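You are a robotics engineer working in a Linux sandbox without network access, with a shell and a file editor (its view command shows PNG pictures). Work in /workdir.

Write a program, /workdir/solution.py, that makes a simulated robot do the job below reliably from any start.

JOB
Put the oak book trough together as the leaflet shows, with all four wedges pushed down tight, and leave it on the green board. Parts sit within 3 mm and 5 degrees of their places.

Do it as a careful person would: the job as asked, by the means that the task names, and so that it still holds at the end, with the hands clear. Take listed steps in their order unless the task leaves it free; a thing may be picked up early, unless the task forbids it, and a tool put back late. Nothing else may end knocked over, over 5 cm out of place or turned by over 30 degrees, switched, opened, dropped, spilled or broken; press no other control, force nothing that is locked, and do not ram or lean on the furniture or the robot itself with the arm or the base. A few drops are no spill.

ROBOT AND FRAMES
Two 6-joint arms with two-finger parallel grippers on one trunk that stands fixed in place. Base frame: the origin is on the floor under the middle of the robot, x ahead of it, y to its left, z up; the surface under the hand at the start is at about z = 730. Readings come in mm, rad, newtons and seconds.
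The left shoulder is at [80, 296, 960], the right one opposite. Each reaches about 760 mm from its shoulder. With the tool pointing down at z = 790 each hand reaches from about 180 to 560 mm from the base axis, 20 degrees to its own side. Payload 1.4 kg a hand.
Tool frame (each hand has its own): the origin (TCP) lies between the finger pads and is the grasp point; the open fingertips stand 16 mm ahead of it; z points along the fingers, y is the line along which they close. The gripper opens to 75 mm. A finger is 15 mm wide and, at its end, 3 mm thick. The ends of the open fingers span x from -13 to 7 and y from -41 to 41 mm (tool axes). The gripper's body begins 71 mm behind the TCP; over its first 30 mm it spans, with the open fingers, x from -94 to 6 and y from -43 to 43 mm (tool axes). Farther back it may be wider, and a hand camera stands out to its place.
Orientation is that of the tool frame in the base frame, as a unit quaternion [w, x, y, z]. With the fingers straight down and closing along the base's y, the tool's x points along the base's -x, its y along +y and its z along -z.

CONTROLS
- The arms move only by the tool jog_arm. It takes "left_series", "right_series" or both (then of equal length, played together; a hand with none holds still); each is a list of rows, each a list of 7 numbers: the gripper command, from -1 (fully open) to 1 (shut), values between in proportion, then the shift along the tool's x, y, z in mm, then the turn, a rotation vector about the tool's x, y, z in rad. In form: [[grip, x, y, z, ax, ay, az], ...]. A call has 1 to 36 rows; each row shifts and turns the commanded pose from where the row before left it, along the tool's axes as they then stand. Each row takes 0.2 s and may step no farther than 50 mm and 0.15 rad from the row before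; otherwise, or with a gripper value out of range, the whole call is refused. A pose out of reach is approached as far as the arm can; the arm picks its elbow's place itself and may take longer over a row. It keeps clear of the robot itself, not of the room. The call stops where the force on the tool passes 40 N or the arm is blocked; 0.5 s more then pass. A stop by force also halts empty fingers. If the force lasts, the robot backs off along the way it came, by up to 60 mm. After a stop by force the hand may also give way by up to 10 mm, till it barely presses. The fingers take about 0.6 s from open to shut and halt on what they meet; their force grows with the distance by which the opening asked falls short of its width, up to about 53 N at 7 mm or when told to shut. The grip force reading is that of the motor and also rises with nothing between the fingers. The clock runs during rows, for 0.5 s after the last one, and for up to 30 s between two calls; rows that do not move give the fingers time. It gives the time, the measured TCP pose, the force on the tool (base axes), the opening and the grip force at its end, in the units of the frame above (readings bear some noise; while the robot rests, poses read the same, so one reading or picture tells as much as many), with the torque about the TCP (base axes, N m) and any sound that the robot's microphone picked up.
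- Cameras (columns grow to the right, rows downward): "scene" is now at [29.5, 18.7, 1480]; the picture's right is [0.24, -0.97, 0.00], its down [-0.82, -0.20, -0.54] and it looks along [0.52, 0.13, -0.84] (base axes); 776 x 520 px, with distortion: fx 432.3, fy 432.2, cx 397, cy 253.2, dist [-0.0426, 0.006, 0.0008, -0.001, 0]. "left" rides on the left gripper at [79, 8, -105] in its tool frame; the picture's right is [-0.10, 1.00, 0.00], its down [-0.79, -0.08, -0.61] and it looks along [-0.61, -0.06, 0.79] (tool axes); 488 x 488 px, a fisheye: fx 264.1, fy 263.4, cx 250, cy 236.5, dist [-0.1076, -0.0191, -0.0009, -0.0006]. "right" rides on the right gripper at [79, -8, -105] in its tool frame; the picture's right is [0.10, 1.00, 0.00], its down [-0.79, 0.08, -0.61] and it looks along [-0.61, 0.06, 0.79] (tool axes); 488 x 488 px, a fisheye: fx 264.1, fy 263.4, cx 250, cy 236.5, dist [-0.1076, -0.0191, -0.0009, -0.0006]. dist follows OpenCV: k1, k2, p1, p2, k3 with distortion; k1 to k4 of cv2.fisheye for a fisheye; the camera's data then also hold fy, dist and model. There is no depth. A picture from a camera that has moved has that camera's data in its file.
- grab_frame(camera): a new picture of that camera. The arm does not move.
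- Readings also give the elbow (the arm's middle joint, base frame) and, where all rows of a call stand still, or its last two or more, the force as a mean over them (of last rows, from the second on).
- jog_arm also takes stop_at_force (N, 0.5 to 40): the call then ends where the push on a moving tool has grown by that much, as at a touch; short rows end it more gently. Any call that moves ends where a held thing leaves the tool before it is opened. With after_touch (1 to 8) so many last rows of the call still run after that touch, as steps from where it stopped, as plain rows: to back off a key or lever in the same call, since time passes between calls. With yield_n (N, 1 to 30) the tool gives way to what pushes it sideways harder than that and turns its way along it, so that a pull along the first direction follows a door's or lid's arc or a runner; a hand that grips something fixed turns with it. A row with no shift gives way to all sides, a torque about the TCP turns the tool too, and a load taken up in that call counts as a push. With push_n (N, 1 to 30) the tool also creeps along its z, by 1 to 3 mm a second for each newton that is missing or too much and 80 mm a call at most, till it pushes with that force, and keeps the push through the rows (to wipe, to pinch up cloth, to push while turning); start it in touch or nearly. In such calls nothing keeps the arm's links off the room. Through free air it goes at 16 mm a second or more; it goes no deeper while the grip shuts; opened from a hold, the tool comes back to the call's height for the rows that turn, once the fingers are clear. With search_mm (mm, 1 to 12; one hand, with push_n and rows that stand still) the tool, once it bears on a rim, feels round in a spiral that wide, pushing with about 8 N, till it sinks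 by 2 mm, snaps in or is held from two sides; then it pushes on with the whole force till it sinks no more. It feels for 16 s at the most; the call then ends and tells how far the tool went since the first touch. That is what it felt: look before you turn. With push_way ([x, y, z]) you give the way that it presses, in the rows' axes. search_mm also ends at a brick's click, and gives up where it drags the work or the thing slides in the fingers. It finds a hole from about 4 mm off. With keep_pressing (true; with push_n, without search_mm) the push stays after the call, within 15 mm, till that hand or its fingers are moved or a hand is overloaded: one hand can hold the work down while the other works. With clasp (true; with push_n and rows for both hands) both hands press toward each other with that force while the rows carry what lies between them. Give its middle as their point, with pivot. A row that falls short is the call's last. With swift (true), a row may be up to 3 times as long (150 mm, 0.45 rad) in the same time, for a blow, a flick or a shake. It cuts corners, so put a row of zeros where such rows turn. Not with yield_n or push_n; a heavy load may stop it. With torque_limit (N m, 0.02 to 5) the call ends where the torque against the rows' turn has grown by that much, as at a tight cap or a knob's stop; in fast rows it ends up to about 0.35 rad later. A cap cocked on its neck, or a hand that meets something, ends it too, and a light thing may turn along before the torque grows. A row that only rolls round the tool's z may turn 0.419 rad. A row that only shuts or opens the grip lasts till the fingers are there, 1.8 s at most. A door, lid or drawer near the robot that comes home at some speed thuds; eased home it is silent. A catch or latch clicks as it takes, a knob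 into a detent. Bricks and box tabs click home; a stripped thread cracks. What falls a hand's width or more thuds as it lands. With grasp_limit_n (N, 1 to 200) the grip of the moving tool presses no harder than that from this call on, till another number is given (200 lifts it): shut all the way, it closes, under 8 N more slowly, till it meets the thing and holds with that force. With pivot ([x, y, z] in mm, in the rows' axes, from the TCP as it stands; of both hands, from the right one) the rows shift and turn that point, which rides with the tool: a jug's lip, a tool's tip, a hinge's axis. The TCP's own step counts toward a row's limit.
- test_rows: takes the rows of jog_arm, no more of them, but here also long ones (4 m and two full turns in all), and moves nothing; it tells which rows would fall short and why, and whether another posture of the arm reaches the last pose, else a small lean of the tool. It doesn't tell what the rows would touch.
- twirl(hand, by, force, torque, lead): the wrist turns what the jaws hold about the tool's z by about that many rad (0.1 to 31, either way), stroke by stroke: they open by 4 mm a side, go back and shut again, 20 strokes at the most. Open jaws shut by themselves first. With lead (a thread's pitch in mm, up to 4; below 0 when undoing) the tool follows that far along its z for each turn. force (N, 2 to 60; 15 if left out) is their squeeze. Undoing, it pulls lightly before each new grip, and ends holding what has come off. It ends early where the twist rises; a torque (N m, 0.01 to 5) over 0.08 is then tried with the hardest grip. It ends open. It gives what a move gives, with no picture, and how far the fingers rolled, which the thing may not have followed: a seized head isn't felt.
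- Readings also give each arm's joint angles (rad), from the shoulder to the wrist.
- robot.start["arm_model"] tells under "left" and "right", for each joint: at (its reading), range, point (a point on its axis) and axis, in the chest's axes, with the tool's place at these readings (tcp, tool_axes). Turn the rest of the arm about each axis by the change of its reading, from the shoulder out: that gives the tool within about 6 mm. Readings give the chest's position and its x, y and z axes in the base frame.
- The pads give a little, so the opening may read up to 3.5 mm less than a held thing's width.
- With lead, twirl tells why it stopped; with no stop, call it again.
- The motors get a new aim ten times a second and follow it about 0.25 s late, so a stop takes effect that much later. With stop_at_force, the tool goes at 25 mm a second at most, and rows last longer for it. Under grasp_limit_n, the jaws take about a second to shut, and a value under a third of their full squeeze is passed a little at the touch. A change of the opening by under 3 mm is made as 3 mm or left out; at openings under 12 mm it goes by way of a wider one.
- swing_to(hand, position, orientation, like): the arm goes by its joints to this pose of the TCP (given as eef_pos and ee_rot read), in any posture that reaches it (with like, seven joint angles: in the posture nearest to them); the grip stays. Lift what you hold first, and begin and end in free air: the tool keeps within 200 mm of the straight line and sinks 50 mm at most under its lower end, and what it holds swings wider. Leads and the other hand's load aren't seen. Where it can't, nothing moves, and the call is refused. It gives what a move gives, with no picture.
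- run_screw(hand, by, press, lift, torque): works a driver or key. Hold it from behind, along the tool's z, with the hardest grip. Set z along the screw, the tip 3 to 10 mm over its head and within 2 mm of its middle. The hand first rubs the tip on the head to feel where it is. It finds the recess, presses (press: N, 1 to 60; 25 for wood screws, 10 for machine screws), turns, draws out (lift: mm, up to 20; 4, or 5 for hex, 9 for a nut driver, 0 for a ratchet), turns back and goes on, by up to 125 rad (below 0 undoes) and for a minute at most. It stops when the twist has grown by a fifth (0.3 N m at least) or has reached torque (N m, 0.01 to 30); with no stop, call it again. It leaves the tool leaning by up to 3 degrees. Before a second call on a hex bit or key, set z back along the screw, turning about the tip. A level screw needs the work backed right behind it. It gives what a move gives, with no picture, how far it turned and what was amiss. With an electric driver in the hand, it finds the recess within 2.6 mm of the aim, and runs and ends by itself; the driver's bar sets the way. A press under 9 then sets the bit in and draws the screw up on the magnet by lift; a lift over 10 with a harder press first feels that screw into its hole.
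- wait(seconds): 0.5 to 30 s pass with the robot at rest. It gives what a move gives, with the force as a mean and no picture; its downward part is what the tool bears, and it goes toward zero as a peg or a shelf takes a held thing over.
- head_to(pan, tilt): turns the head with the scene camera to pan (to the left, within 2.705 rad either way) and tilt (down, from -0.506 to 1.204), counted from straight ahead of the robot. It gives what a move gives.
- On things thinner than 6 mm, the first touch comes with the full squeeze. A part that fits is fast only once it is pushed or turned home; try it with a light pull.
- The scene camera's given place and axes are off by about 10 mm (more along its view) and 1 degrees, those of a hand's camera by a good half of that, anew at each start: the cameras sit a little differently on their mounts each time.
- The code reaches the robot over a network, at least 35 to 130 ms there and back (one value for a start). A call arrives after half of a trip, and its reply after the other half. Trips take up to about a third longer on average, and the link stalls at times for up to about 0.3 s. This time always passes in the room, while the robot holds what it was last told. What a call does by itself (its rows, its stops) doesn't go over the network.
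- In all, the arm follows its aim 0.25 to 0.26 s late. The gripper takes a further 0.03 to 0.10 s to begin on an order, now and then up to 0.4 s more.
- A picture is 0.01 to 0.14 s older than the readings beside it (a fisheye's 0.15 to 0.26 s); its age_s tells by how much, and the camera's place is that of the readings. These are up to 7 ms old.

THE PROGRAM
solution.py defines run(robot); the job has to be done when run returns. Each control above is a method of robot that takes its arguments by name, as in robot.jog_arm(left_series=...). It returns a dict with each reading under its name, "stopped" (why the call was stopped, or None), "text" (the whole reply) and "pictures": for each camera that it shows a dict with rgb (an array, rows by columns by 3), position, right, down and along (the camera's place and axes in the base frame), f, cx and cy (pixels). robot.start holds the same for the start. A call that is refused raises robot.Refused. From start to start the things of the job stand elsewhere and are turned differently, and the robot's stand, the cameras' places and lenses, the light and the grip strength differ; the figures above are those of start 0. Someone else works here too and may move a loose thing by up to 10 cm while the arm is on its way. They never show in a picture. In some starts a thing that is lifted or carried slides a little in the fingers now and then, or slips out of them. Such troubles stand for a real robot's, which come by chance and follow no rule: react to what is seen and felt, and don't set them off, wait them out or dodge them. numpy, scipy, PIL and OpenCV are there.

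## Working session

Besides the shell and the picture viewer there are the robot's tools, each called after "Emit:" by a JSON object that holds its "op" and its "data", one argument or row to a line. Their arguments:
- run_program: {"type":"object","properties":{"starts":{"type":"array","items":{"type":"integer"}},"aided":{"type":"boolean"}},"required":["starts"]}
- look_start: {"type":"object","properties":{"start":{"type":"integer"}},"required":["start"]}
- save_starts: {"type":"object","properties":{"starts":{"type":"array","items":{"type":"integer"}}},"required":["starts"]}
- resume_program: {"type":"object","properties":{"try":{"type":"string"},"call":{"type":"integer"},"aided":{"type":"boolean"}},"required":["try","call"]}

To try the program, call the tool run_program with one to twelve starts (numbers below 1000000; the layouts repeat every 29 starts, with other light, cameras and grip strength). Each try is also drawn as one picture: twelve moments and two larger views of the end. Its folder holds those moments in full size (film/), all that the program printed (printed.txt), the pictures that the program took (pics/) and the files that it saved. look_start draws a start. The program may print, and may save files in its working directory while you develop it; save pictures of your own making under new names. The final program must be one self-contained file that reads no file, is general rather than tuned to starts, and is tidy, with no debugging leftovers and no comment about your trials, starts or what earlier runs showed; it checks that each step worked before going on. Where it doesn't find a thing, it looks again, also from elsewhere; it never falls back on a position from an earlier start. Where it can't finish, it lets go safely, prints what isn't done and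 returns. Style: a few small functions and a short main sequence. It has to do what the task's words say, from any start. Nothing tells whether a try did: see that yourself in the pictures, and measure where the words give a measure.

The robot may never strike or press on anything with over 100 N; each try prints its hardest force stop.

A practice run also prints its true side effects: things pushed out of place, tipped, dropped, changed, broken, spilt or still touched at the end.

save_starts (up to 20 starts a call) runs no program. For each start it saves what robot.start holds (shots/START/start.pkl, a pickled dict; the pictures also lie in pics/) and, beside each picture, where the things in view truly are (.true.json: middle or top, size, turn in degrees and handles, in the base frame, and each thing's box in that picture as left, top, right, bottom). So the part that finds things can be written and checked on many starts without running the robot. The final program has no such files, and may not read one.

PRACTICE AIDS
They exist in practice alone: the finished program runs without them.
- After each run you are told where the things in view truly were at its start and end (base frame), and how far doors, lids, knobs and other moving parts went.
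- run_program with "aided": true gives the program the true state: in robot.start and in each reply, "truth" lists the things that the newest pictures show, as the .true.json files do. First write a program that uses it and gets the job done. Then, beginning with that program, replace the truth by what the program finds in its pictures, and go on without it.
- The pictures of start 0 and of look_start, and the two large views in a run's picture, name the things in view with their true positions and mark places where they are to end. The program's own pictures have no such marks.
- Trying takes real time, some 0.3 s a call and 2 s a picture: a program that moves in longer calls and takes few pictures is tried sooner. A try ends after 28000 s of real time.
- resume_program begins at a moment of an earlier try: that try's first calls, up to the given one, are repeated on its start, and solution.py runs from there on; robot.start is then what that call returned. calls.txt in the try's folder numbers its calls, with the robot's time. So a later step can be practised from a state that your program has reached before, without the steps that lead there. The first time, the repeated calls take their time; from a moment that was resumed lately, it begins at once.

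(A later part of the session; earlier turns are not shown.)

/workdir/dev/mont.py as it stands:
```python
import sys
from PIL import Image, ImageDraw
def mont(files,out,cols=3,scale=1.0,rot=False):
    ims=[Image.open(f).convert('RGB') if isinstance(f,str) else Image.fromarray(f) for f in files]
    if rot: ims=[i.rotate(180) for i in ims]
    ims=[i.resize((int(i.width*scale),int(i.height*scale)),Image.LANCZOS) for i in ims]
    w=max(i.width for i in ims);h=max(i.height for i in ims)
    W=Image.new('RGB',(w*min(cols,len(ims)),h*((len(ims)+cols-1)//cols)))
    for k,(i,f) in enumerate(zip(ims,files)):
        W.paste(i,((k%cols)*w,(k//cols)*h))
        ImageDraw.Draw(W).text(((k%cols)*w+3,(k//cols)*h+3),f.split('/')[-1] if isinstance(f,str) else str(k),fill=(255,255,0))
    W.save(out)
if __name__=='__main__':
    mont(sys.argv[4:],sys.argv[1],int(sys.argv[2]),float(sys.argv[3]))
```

View /tmp/a.png

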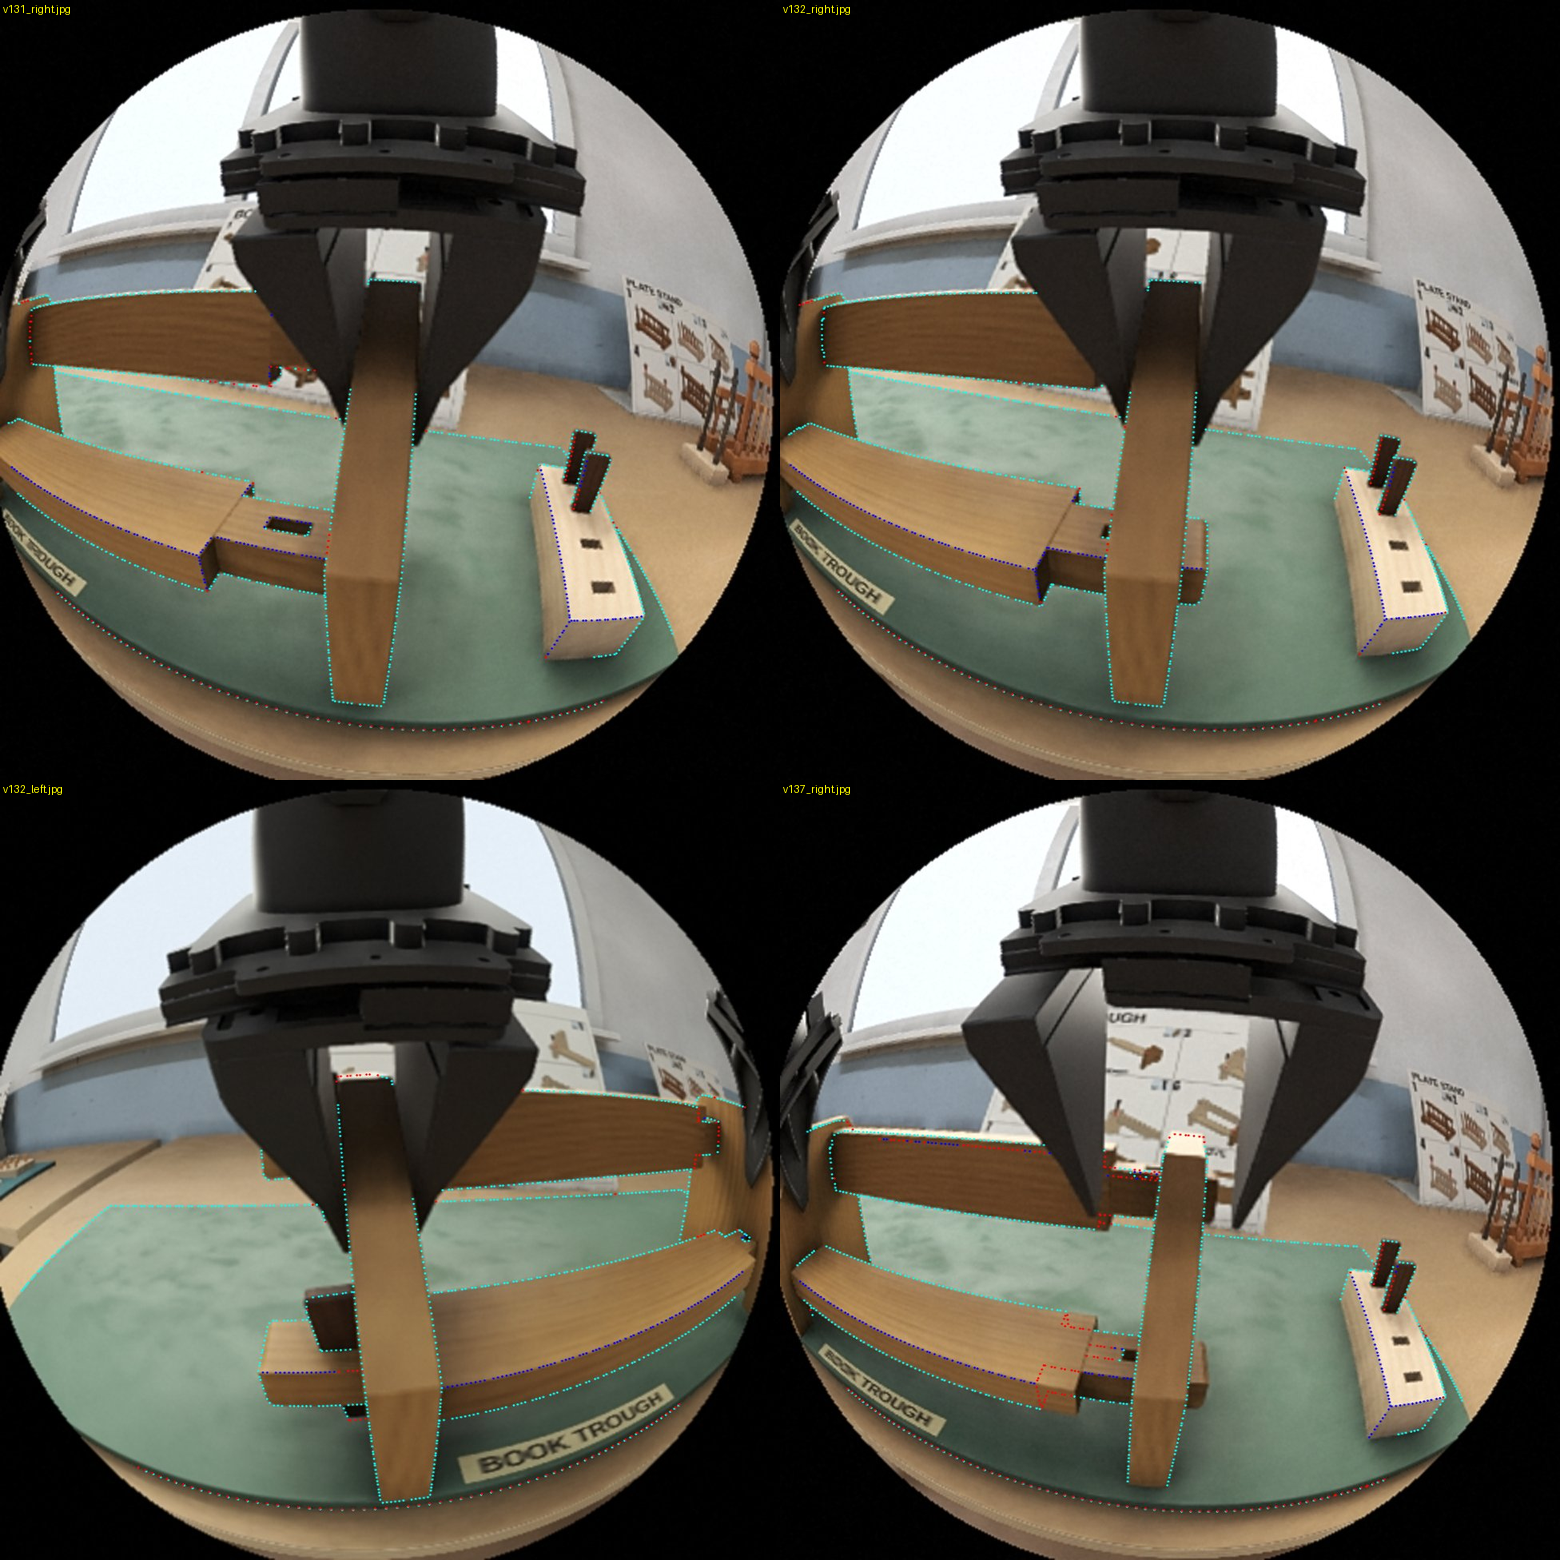

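```bash
cd /workdir; awk '$1>=58 && $1<=70' runs/030_start43/truth.txt | grep -E "rail|end" | cut -c1-90; grep -E "^  look (6[3-9]) |choose (bring|travel|make)" runs/030_start43/log.txt | sed -n 1,16p | cut -c1-220; awk '$2>380 && $2<391' runs/030_start43/calls.txt | cut -c1-150; awk '$1=="right" && $2>360 && $2<392' runs/030_start43/joints.txt | cut -c1-200
```

```text
61 346.4 trough rail [306.  36. 783.] [328.0, 18.0, 44.0] -90.0
62 352.6 trough rail [306.  37. 783.] [328.0, 18.0, 44.0] -90.0
65 366.7 trough rail [252.  35. 778.] [328.0, 18.0, 44.0] -90.0
65 366.7 trough end [414. 260. 815.] [18.0, 140.0, 135.0] -76.0
66 369.7 trough end [399. 146. 809.] [18.0, 140.0, 135.0] -93.0
67 381.6 trough rail [253.  36. 778.] [328.0, 18.0, 44.0] -90.0
67 381.6 trough end [399. 144. 809.] [18.0, 140.0, 135.0] -93.0
68 389.3 trough rail [450. -61. 814.] [328.0, 18.0, 44.0] -96.0
68 389.3 trough end [399. 143. 809.] [18.0, 140.0, 135.0] -93.0
68 389.3 trough end [ 522. -135.  808.] [18.0, 140.0, 135.0] -91.0
69 397.7 trough rail [429. -48. 807.] [328.0, 18.0, 44.0] -93.0
70 409.8 trough rail [434. -40. 820.] [328.0, 18.0, 44.0] -93.0
70 409.8 trough end [399. 142. 809.] [18.0, 140.0, 135.0] -93.0
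  choose bring_together [429.37 267.72 740.     0.     0.    11.63] 1.00 (0.3s)
  choose make_way  1.00 (0.0s)
  choose make_way  1.00 (0.0s)
  choose make_way  1.00 (0.0s)
  choose bring_together [387.8  146.49 740.     0.     0.    -8.37] 0.99 (1.0s)
  choose make_way  1.00 (0.1s)
  look 63 t=358 (0.2s) 0.97 l[-0.1 -0.2 -0.3  0.  -0.1 -0. ] s0.99/217 r0.98/60 e0.96/189 w0.77/26
  look 64 t=361 (0.2s) 0.95 l[-0.3 -0.2 -0.5 -0.1  0.1 -0.1] s1.00/211 r1.00/31 e0.90/204 w0.78/27
  choose bring_together [387.8  146.49 740.     0.     0.    -8.37] 0.98 (0.9s)
  choose make_way  1.00 (0.0s)
  look 65 t=367 (0.2s) 0.97 l[-0.3 -0.  -0.6  0.1  0.2 -0. ] s1.00/210 e0.91/94 w0.78/27
  look 66 t=370 (1.2s) 0.47 l[ 3.1  4.5  2.1  0.1 -0.6  0.6] s0.20/208 e0.89/79 e0.46/156 w0.00/27
  look 67 t=382 (1.3s) 0.44 l[ 0.9 -0.5  0.9  0.1 -0.2  0.1] s0.15/209 e0.83/82 e0.46/157 w0.00/25
  choose travel  0.45 (2.3s)
  look 68 t=389 (6.1s) 0.48 l[-17.2   1.4 -34.    4.8   2.1   2.4] r[-2.9  2.1 -0.2  0.1  1.  -0.2] h[-0.1  0.1 -0.1  0.   0.   0. ] s0.46/340 r0.54/284 e0.35/359 e0.65/231 w0.08/25
  look 69 t=398 (4.1s) 0.74 l[17.6 -0.2 28.4 -5.2 -3.4 -2.5] r[ 2.4  0.  -3.5 -0.2  1.2  0.1] h[-0.   0.2 -0.1 -0.  -0.   0. ] s0.96/268 r0.88/217 e0.23/223 e0.75/193 w0.75/24
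284 381.6 s jog_arm
285 381.7 s grab_frame
286 389.3 s jog_arm
287 389.3 s grab_frame
288 389.4 s grab_frame
289 389.4 s grab_frame
right 365.3 0.94604 0.42335 2.12999 0.1722 1.28078 -0.62982 0.94774 0.44523 2.13024 0.19511 1.28038 -0.63361 1.2 1.1 -2.8 -0.12 0.05 0.04 17.6 54.7
right 389.3 0.36853 0.64623 1.62856 0.56378 1.00411 -1.07769 0.37124 0.65371 1.6235 0.60554 0.99316 -1.0613 0.0 0.1 0.1 -0.01 0.1 -0.06 17.6 54.8
```

```bash
cd /workdir; python3 dev/mont.py /tmp/a.png 3 0.6 runs/030_start43/v065_left.jpg runs/030_start43/v066_left.jpg runs/030_start43/v067_left.jpg; awk '$1>=62 && $1<=70' runs/030_start43/truth.txt | grep -E "shelf" | cut -c1-90;  awk '$1=="left" && $2>360 && $2<392' runs/030_start43/joints.txt | cut -c1-200
```

```text
65 366.7 trough shelf [420. 143. 773.] [328.0, 58.0, 18.0] -76.0
66 369.7 trough shelf [371.  33. 767.] [328.0, 58.0, 18.0] -93.0
67 381.6 trough shelf [371.  30. 767.] [328.0, 58.0, 18.0] -93.0
70 409.8 trough shelf [371.  29. 767.] [328.0, 58.0, 18.0] -93.0
left 360.2 0.26175 0.16811 2.31466 0.14618 1.93006 0.37725 0.26296 0.16645 2.31315 0.15684 1.93251 0.37675 0.5 -1.8 -0.3 -0.01 0.05 0.01 45.6 0.1
left 361.1 0.2625 0.17171 2.31315 0.14443 1.93291 0.37573 0.26347 0.17375 2.31227 0.14822 1.93279 0.37467 -0.6 -0.7 -0.4 -0.03 0.0 0.01 45.6 0.0
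left 362.8 0.2625 0.17171 2.31315 0.14443 1.93291 0.37573 0.26299 0.17322 2.31272 0.14829 1.93392 0.3718 1.3 -1.6 -0.1 0.0 0.0 0.0 17.6 54.8
left 366.7 0.26223 0.13364 2.28264 0.13412 1.93411 0.38457 0.26139 0.15194 2.30254 0.17752 1.93277 0.37425 0.7 -1.2 -4.6 0.23 0.04 0.04 17.6 54.9
left 369.7 0.62262 0.10835 2.30957 0.11758 1.91501 0.36715 0.6055 0.08297 2.28621 0.08155 1.99582 0.33988 1.2 2.9 6.3 0.16 -0.06 0.09 17.2 54.8
left 376.4 0.64445 0.13122 2.30575 0.12044 1.9338 0.41544 0.62625 0.09007 2.28595 0.07569 2.02728 0.35317 -0.4 7.4 8.7 0.25 0.0 -0.28 17.2 54.2
left 381.6 0.64469 0.15382 2.32519 0.16009 1.90677 0.42001 0.62701 0.09132 2.28707 0.07549 2.02704 0.3546 -2.0 4.7 13.9 0.32 -0.05 -0.17 17.2 55.1
```

View /tmp/a.png

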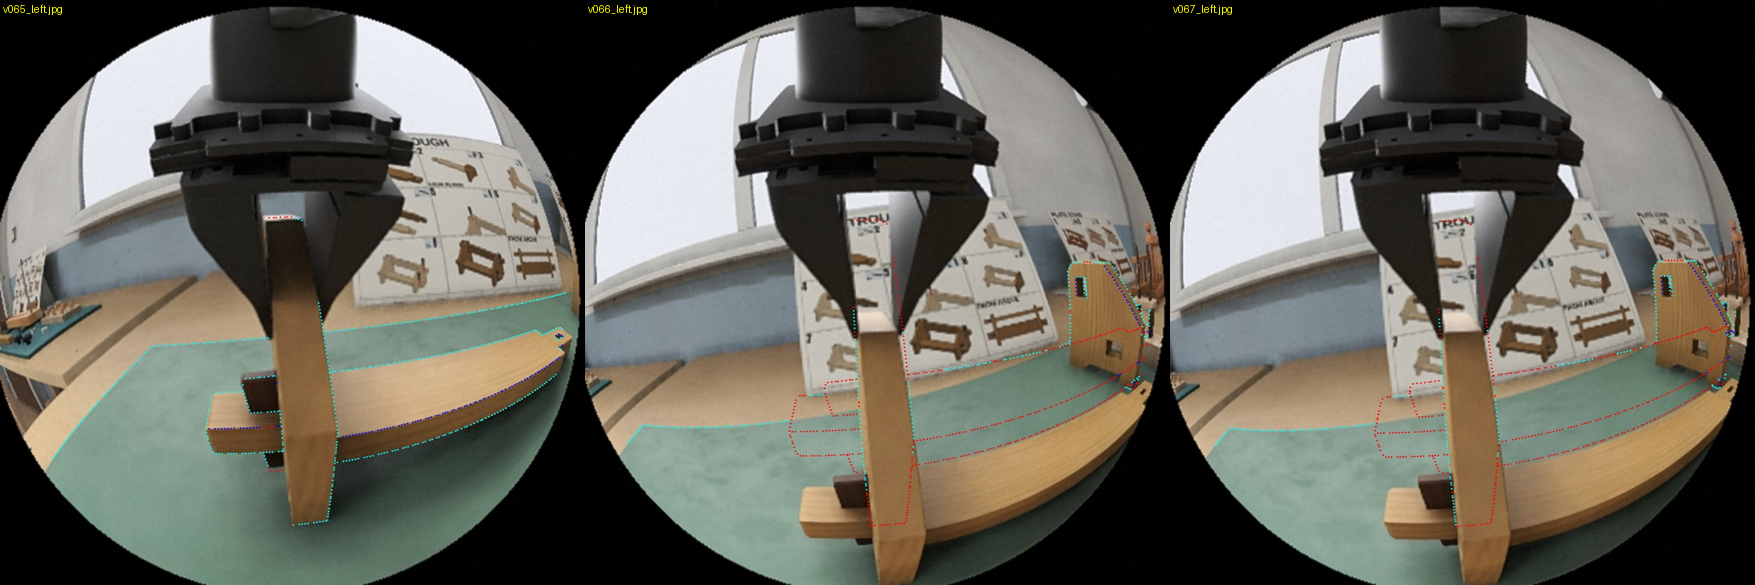

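```bash
cd /workdir; wc -l src/*.py dev/*.py; cat src/a_geom.py src/b_kit.py src/c_see.py
```

```text
   133 src/a_geom.py
    69 src/b_kit.py
   212 src/c_see.py
    39 src/d_kin.py
   172 src/e_hand.py
   126 src/f_bench.py
   126 src/f_find.py
   164 src/g_move.py
   195 src/h_grip.py
   156 src/i_join.py
   137 src/j_wedge.py
    76 src/z_main.py
    27 dev/base0.py
    60 dev/base1.py
     8 dev/build.py
    54 dev/calib.py
    20 dev/cam.py
    41 dev/dbg.py
    78 dev/dry.py
    21 dev/exp_base.py
    16 dev/feeds.py
   101 dev/hooks.py
    12 dev/jl.py
    31 dev/kin.py
    23 dev/lib.py
    14 dev/mont.py
    10 dev/nose.py
    14 dev/res.py
    28 dev/werr.py
  2163 total
import collections
import functools
import itertools

import cv2
import numpy as np
from scipy.spatial import ConvexHull
from scipy.spatial.distance import cdist
from scipy.spatial.transform import Rotation

# ---------------------------------------------------------------- poses (4 x 4, mm)

X, Y, Z = np.eye(3)
norm = np.linalg.norm


def pose(at=(0, 0, 0), turn=(0, 0, 0)):
    """A pose from a position and a rotation vector (rad) or matrix."""
    T = np.eye(4)
    T[:3, :3] = turn if np.ndim(turn) == 2 else Rotation.from_rotvec(turn).as_matrix()
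    T[:3, 3] = at
    return T


def shift(x=0.0, y=0.0, z=0.0):
    return pose((x, y, z))


def spin(axis, degrees):
    return pose(turn=axis * np.radians(degrees))


def inv(T):
    return pose(-T[:3, :3].T @ T[:3, 3], T[:3, :3].T)


def apply(T, points):
    return np.asarray(points, float) @ T[:3, :3].T + T[:3, 3]


def rotvec(T):
    return Rotation.from_matrix(T[:3, :3]).as_rotvec()


def gap(A, B):
    """Shift and turn (base axes) that take pose A to pose B."""
    return np.r_[B[:3, 3] - A[:3, 3], rotvec(B @ inv(A))]


def moved(T, step):
    """Pose T shifted and turned about its own origin (base axes)."""
    return pose(T[:3, 3] + step[:3], pose(turn=step[3:])[:3, :3] @ T[:3, :3])


def lever(arm):
    """Turns a small motion about one point into the same motion about a point `arm` from it."""
    return np.block([[np.eye(3), np.cross(np.eye(3), arm).T], [np.zeros((3, 3)), np.eye(3)]])


def between(A, B, step):
    """Poses along the straight way from A to B, about `step` mm apart."""
    change = gap(A, B)
    count = int(max(norm(change[:3]), 300 * norm(change[3:])) / step) + 1
    return [moved(A, change * k / count) for k in range(1, count + 1)]


def heading(T):
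    return np.degrees(np.arctan2(T[1, 0] - T[0, 1], T[0, 0] + T[1, 1]))


# ---------------------------------------------------------------- shapes


def box(xs, ys, zs):
    return np.array(list(itertools.product(xs, ys, zs)), float)


def planes(corners):
    return np.unique(ConvexHull(corners).equations.round(6), axis=0)


def span(faces, origin, rays):
    """Where the rays enter and leave a convex body, in ray lengths."""
    slope = rays @ faces[:, :3].T
    slope[np.abs(slope) < 1e-9] = 1e-9
    t = -(faces[:, :3] @ origin + faces[:, 3]) / slope
    return np.where(slope < 0, t, 0).max(1).clip(0), np.where(slope > 0, t, 1e9).min(1)


class Shape:
    """Convex solids less convex holes, with points sampled along their sharp edges."""

    def __init__(self, solids, holes=(), colour="oak", pitch=1.5):
        self.solids, self.holes = [planes(c) for c in solids], [planes(c) for c in holes]
        self.pieces, self.corners, self.colour, self.pitch = solids, np.vstack(solids), colour, pitch
        edges = [self.edges(c, 1) for c in solids] + [self.edges(c, -1) for c in holes]
        self.points, self.along, self.side_a, self.side_b = (np.vstack(e) for e in zip(*edges))

    def contains(self, points, margin=0.0):
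        def within(bodies, grow):
            return sum(((points @ f[:, :3].T + f[:, 3] < grow).all(-1) for f in bodies), np.zeros(points.shape[:-1], bool))
        return within(self.solids, margin) & ~within(self.holes, -margin)

    def distance(self, points):
        return np.min([(points @ f[:, :3].T + f[:, 3]).max(1) for f in self.solids], axis=0)

    def edges(self, corners, sign):
        """Point, direction and both face normals along the outer edges that this piece makes."""
        faces, rows = planes(corners), []
        on = np.abs(corners @ faces[:, :3].T + faces[:, 3]) < 1e-3
        for i, j in itertools.combinations(range(len(corners)), 2):
            shared = faces[on[i] & on[j], :3] * sign
            if len(shared) == 2:
                length = norm(corners[j] - corners[i])
                along, n = (corners[j] - corners[i]) / length, int(length / self.pitch)
                for k in range(n):
                    p = corners[i] + along * length * (k + 0.5) / n
                    rows += [(p, along, shared[0] * s, shared[1] * t) for s, t in ([(1, 1)] if sign > 0 else [(1, -1), (-1, 1)])]
        p, along, a, b = (np.array(c) for c in zip(*rows))
        probes = [self.contains(p + 0.05 * (a * s + b * t)) for s, t in ((-1, -1), (1, -0.9), (-0.9, 1), (1, 1))]
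        keep = probes[0] & ~probes[1] & ~probes[2] & ~probes[3]
        return p[keep], along[keep], a[keep], b[keep]

    def first_hit(self, origin, rays):
        """How far along each ray (in ray lengths) the shape begins."""
        first = np.full(len(rays), np.inf)
        holes = [span(f, origin, rays) for f in self.holes]
        for faces in self.solids:
            near, far = span(faces, origin, rays)
            for enter, leave in holes:
                near = np.where((enter <= near + 1e-4) & (leave > near) & (leave > enter), leave + 1e-4, near)
            first = np.where(near < far, np.minimum(first, near), first)
        return first


# ---------------------------------------------------------------- the kit
# Part axes, as in the finished trough: x to the back, y to the left, z up.

BOARD_Z = 740.0
SHOULDER, TIP = 110.0, 164.0
ENTRY = TIP - SHOULDER
END_HALF = 9.0
SLOT_Y, SLOT_HALF = (126.2, 142.7), 4.2
MORTISE = {"shelf": (-21.0, 39.2), "rail": (45.2, 105.7)}
TENON = {"shelf": (16.0, 9.0), "rail": (9.0, 12.0)}
BODY = {"shelf": (29.0, 9.0), "rail": (9.0, 22.0)}
WEDGE_LENGTH, TIGHT = 64.0, 45.0
POCKETS = (-60, -20, 20, 60)
WEIGHT = {"shelf": 2.0, "rail": 1.5, "end": 1.8, "block": 1.1, "wedge": 0.05}


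def bar_shape(kind):
    (w, h), (a, b) = BODY[kind], TENON[kind]
    tenons = np.vstack([box((-a, a), (1.5 - TIP, TIP - 1.5), (-b, b)), box((1.5 - a, a - 1.5), (-TIP, TIP), (1.5 - b, b - 1.5))])
    slots = [box((-SLOT_HALF, SLOT_HALF), np.multiply(SLOT_Y, s), (-b, b)) for s in (1, -1)]
    return Shape([box((-w, w), (-SHOULDER, SHOULDER), (-h, h)), tenons], slots)


def end_shape():
    faces = (-END_HALF, END_HALF)
    outline = [(x, y, z) for x, z in ((-70, 0), (70, 0), (70, 125), (60, 135), (0, 135), (-70, 70)) for y in faces]
    holes = [np.vstack([box((-40, 40), faces, [0]), box((-40, 25), faces, [11.3])])]
    for kind, (x, z) in MORTISE.items():
        a, b = np.add(TENON[kind], 0.6)
        holes.append(box((x - a, x + a), faces, (z - b, z + b)))
    return Shape([np.array(outline, float)], holes)


SHAPES = {
    "board": Shape([box((-165, 165), (-380, 380), (-1, 0))], colour="green", pitch=4),
    "shelf": bar_shape("shelf"),
    "rail": bar_shape("rail"),
    "end": end_shape(),
    "block": Shape([box((-85, 85), (-22, 22), (0, 30))], colour="pale"),
    "wedge": Shape([np.vstack([box((-x, x), (-y, y), [z]) for x, y, z in
                               ((3, 4.1, 0), (3.8, 4.85, 0.8), (3.8, 8.35, 63.2), (3, 7.6, WEDGE_LENGTH))])], colour="dark", pitch=1),
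}


def seat_of(kind):
    """Where a bar or the right end sits, in the axes of the left end."""
    if kind == "end":
        return shift(y=-2 * (SHOULDER + END_HALF))
    return shift(MORTISE[kind][0], -SHOULDER - END_HALF, MORTISE[kind][1])


def slot_of(kind, side, depth=TIGHT, short=0.0):
    """A wedge whose tip is so far down its slot, in the axes of a bar that is so far short of home. At first it leans away from the end."""
    lean = np.interp(depth, (10, TIGHT), (8, 3.2))
    return shift(0, side * (135.35 + short / 2), TENON[kind][1]) @ spin(X, -lean * side) @ shift(z=-depth)


def finger_shape(sign):
    levels = [box((back, 7), (0, sign * thick), [z]) for z, back, thick in
              ((15, -6, 1.3), (-5, -22.5, 4.8), (-14, -28, 6.5), (-37, -43, 16), (-51.5, -57, 22), (-64, -57, 22))]
    return Shape([np.vstack(pair) for pair in zip(levels, levels[1:])], colour="grey")


FINGERS = {sign: finger_shape(sign) for sign in (1, -1)}
PALM = Shape([box((-94, 6), (-43, 43), (-101, -65))], pitch=10)
FINGER_POINTS = np.vstack([box(np.linspace(back, 7, int(-back / 12) + 2), (0, thick), [z]) for z, back, thick in
                           ((16, -7, 3), (6, -15, 4), (-5, -24, 5), (-15, -33, 7), (-26, -44, 12), (-38, -58, 17), (-52, -98, 22))])


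# ---------------------------------------------------------------- seeing

COARSE, FINE = (36, 24), (16, 10, 6, 4, 2.5, 2)


class Thing:
    """Something with a pose: a part, a hand or a camera. It moves with its parent."""

    def __init__(self, name, T, shape=None, parent=None):
        self.name, self.T, self.shape = name, T, shape
        self.parent, self.children = None, []
        self.found, self.in_view, self.handled = 0.0, 0, False
        self.attach(parent, 0, 0)

    def attach(self, parent, mm, degrees, frame=None):
        """From now on it rides on the parent, and may stray by so much along and about the frame's axes, else the base's."""
        if self.parent:
            self.parent.children.remove(self)
        if parent:
            parent.children.append(self)
        self.parent, self.slack = parent, np.r_[np.ones(3) * mm, np.ones(3) * np.radians(degrees)]
        self.pivot = None if frame is None else inv(self.T) @ frame

    def rest(self):
        give = 0.4 * self.handled
        self.attach(None, (1.5, 1.5, give), (give, give, 1))

    def freedom(self, scale=1.0):
        frame = pose(self.at) if self.pivot is None else self.T @ self.pivot
        return lever(self.at - frame[:3, 3]) @ np.kron(np.eye(2), frame[:3, :3]) * self.slack * scale

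    def place(self, T):
        motion = T @ inv(self.T)
        for child in self.children:
            child.place(motion @ child.T)
        self.T = pose(T[:3, 3], rotvec(T))

    def lineage(self):
        return [self] + (self.parent.lineage() if self.parent else [])

    def family(self):
        return [self] + [t for child in self.children for t in child.family()]

    @property
    def at(self):
        return self.T[:3, 3]


def camera_pose(picture):
    T = pose(picture["position"], np.column_stack([picture[k] for k in ("right", "down", "along")]))
    return pose(T[:3, 3], rotvec(T))


class View:
    """A picture with its camera."""

    def __init__(self, picture, camera):
        self.lens, self.camera = picture, camera
        self.fisheye = picture["model"] == "fisheye"
        self.rgb = cv2.GaussianBlur(picture["rgb"].astype(np.float32), (0, 0), 0.6)
        if self.fisheye:
            grey = np.median(self.rgb[400:470, 215:285].reshape(-1, 3), axis=0) + 6
            self.rgb *= np.float32(grey[1] / grey) ** 0.8

    def project(self, points):
        """Pixels of base-frame points, and whether they fall inside the picture."""
        x, y, z = np.moveaxis(apply(inv(self.camera.T), points), -1, 0)
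        k, lens = self.lens["dist"], self.lens
        r = np.hypot(x, y) + 1e-9
        angle = np.arctan2(r, z)
        if self.fisheye:
            scale = angle * np.polyval([k[3], k[2], k[1], k[0], 1], angle ** 2) / r
            u, v = x * scale, y * scale
        else:
            x, y = x / np.maximum(z, 1), y / np.maximum(z, 1)
            r2 = x * x + y * y
            scale = np.polyval([k[4], k[1], k[0], 1], r2)
            u = x * scale + 2 * k[2] * x * y + k[3] * (r2 + 2 * x * x)
            v = y * scale + 2 * k[3] * x * y + k[2] * (r2 + 2 * y * y)
        u, v = lens["cx"] + lens["f"] * u, lens["cy"] + lens["fy"] * v
        rows, columns = self.rgb.shape[:2]
        inside = (angle < 1.03) & (u > 4) & (v > 4) & (u < columns - 5) & (v < rows - 5)
        return np.stack([u, v], -1), inside

    def sample(self, pixels):
        flat = pixels.reshape(len(pixels), -1, 2).astype(np.float32)
        return cv2.remap(self.rgb, flat, None, cv2.INTER_CUBIC, borderMode=cv2.BORDER_REPLICATE).reshape(pixels.shape[:-1] + (3,)).clip(0)


def likeness(rgb, colour):
    """0 to 1: how well pixels go with a material."""
    red, green, blue = np.moveaxis(np.log(rgb + 6), -1, 0)

    def above(value, level, width):
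        return 0.5 + 0.5 * np.tanh((value - level) / width)
    if colour == "green":
        return above(green - red, 0.07, 0.07)
    if colour == "oak":
        depth = np.clip((5.75 - green) / 0.75, 0.4, 1)  # bright light washes the colour out
        return above((red - green) / depth, 0.0, 0.07) * above((red - blue) / depth, 0.25, 0.15)
    if colour == "pale":
        return above(red - green, -0.04, 0.05) * above(red, 4.2, 0.3)
    if colour == "dark":
        return above(red - green, 0.1, 0.1) * above(-green, -4.5, 0.3)
    return above(-np.abs(red - blue), -0.3, 0.1) * above(-np.abs(red - green), -0.17, 0.06) * above(-green, -4.7, 0.3)


def visible_edges(view, thing, blockers):
    """Indices of the thing's edge points that the camera sees, and which of them lie on its outline."""
    shape, eye = thing.shape, apply(inv(thing.T), view.camera.at)
    to_eye = eye - shape.points
    distance = norm(to_eye, axis=1)
    a, b = ((side * to_eye).sum(1) / distance for side in (shape.side_a, shape.side_b))
    outline = (np.maximum(a, b) > 0.02) & (np.minimum(a, b) <= 0.02)
    crease = (np.minimum(a, b) > 0.2) & ((shape.side_a * shape.side_b).sum(1) < 0.5)
    points = apply(thing.T, shape.points)
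    length = shape.pitch * view.lens["f"] / distance * norm(np.cross(shape.along, to_eye), axis=1) / distance
    spaced = np.diff(np.floor(np.cumsum(length) / 3), prepend=-1) > 0
    index = np.flatnonzero((outline | crease) & spaced & view.project(points)[1])
    for T, blocker in blockers:
        local = inv(T)
        origin = apply(local, view.camera.at)
        index = index[blocker.first_hit(origin, apply(local, points[index]) - origin) > 1 - 0.6 / distance[index]]
    return index, outline[index]


def match_edges(view, thing, index, outline, reach):
    """For each edge point: where it is, its miss in pixels, the miss's change per mm, and a weight."""
    shape, R = thing.shape, thing.T[:3, :3]
    points = apply(thing.T, shape.points[index])
    pixels = view.project(points)[0]
    rate = np.stack([view.project(points + 0.1 * axis)[0] - pixels for axis in (X, Y, Z)], -1) / 0.1
    along = np.einsum("nij,nj->ni", rate, shape.along[index] @ R.T)
    along /= norm(along, axis=1, keepdims=True) + 1e-9
    out = along[:, ::-1] * [1, -1]
    bulge = np.einsum("nij,nj->ni", rate, (shape.side_a[index] + shape.side_b[index]) @ R.T)
    out *= np.where((out * bulge).sum(1) < 0, -1, 1)[:, None]
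    steps = np.arange(-reach - 2, reach + 2.1, 0.5)
    line = pixels[:, None] + steps[:, None] * out[:, None]
    profile = sum(view.sample(line + s * along[:, None]) for s in (-1.2, 0, 1.2)) / 3
    slope = norm(profile[:, 5:-3] - profile[:, 3:-5], axis=2)
    like = likeness(profile, shape.colour)
    inner, outer = like[:, :-8], like[:, 8:]
    fits = np.where(outline[:, None], inner * (1 - 0.8 * outer), 0.3 * np.minimum(inner, outer))
    contrast = slope / (norm(profile[:, 4:-4], axis=2) + 30)
    peak = np.zeros(slope.shape, bool)
    peak[:, 1:-1] = (slope[:, 1:-1] >= slope[:, :-2]) & (slope[:, 1:-1] > slope[:, 2:])
    quality = peak * fits * np.clip((contrast - 0.02) / 0.08, 0, 1)
    best = (quality * np.sqrt(contrast) * np.exp(-0.5 * (steps[4:-4] / (0.7 * reach)) ** 2)).argmax(1).clip(1, slope.shape[1] - 2)
    n = np.arange(len(best))
    left, mid, right = slope[n, best - 1], slope[n, best], slope[n, best + 1]
    miss = steps[4:-4][best] + 0.25 * (left - right) / np.minimum(left - 2 * mid + right, -1e-6)
    rate = np.einsum("ni,nij->nj", out, rate)
    near = np.hypot(1, 0.25 * norm(rate, axis=1))  # close to the lens, the shape's own errors show
    return points, miss.clip(-reach, reach) / near, rate / near[:, None], quality[n, best]


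def edge_misses(views, things, freedom, blockers, reach):
    """The edge points' misses, how the free motions change them, their weights, and a count of hits for each thing."""
    solid = [(t.T, t.shape) for t in [*things, *blockers]]
    rows, misses, weights, tally = [np.zeros((0, 6 * len(freedom)))], [[]], [[]], {t: np.zeros(2) for t in things}
    for view, thing in itertools.product(views, things):
        index, outline = visible_edges(view, thing, solid)
        if len(index):
            points, miss, rate, weight = match_edges(view, thing, index, outline, reach)
            if view.fisheye == views[0].fisheye:
                tally[thing] += ((weight > 0.05) & (np.abs(miss) < 1.3) & outline).sum(), outline.sum()
            signs = {f: (f in thing.lineage()) - (f in view.camera.lineage()) for f in freedom}
            rows.append(np.hstack([s * np.hstack([rate, np.cross(points - f.at, rate)]) @ freedom[f] for f, s in signs.items()]))
            misses.append(miss)
            weights.append(weight)
    return np.vstack(rows), np.concatenate(misses), np.concatenate(weights), tally


def fit(views, things, freedom, blockers=(), reaches=FINE):
    """Moves the things in `freedom` till the edges agree with the pictures.

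    Notes on each thing how much of its outline is in view and what share of that was found; gives the share over all."""
    free = list(freedom)
    total = np.zeros(6 * len(free))
    for reach in reaches:
        for _ in range(4):
            J, miss, weight, tally = edge_misses(views, things, freedom, blockers, reach)
            step = np.zeros(len(total))
            for scale in reach * np.array([0.8, 0.5, 0.35, 0.25]):
                w = weight / (1 + ((miss - J @ step) / scale) ** 2) ** 2 / (reach / 2) ** 2
                step = np.linalg.solve(J.T @ (J * w[:, None]) + np.eye(len(step)), J.T @ (w * miss) - total)
            total += step
            for f, change in zip(free, step.reshape(-1, 6)):
                f.place(moved(f.T, freedom[f] @ change))
            if np.abs(J @ step).max(initial=0) < reach / 4:
                break
    for thing, (found, seen) in tally.items():
        thing.found, thing.in_view = found / max(seen, 1), seen
    found, seen = sum(tally.values())
    return found / max(seen, 1)


def best_fit(views, things, thing, seeds, scale, blockers, passes=(COARSE, FINE), enough=0.85):
    """Fits one thing from several first guesses and keeps the best."""
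    results = []
    for seed in seeds:
        thing.place(seed)
        shares = [fit(views, things, {thing: thing.freedom(scale)}, blockers, reaches) for reaches in passes]
        results.append((shares[-1] * min(1, sum(t.in_view for t in things) / 12), thing.T))
        if results[-1][0] > enough:
            break
    share, T = max(results, key=lambda r: r[0])
    thing.place(T)
    return share
```

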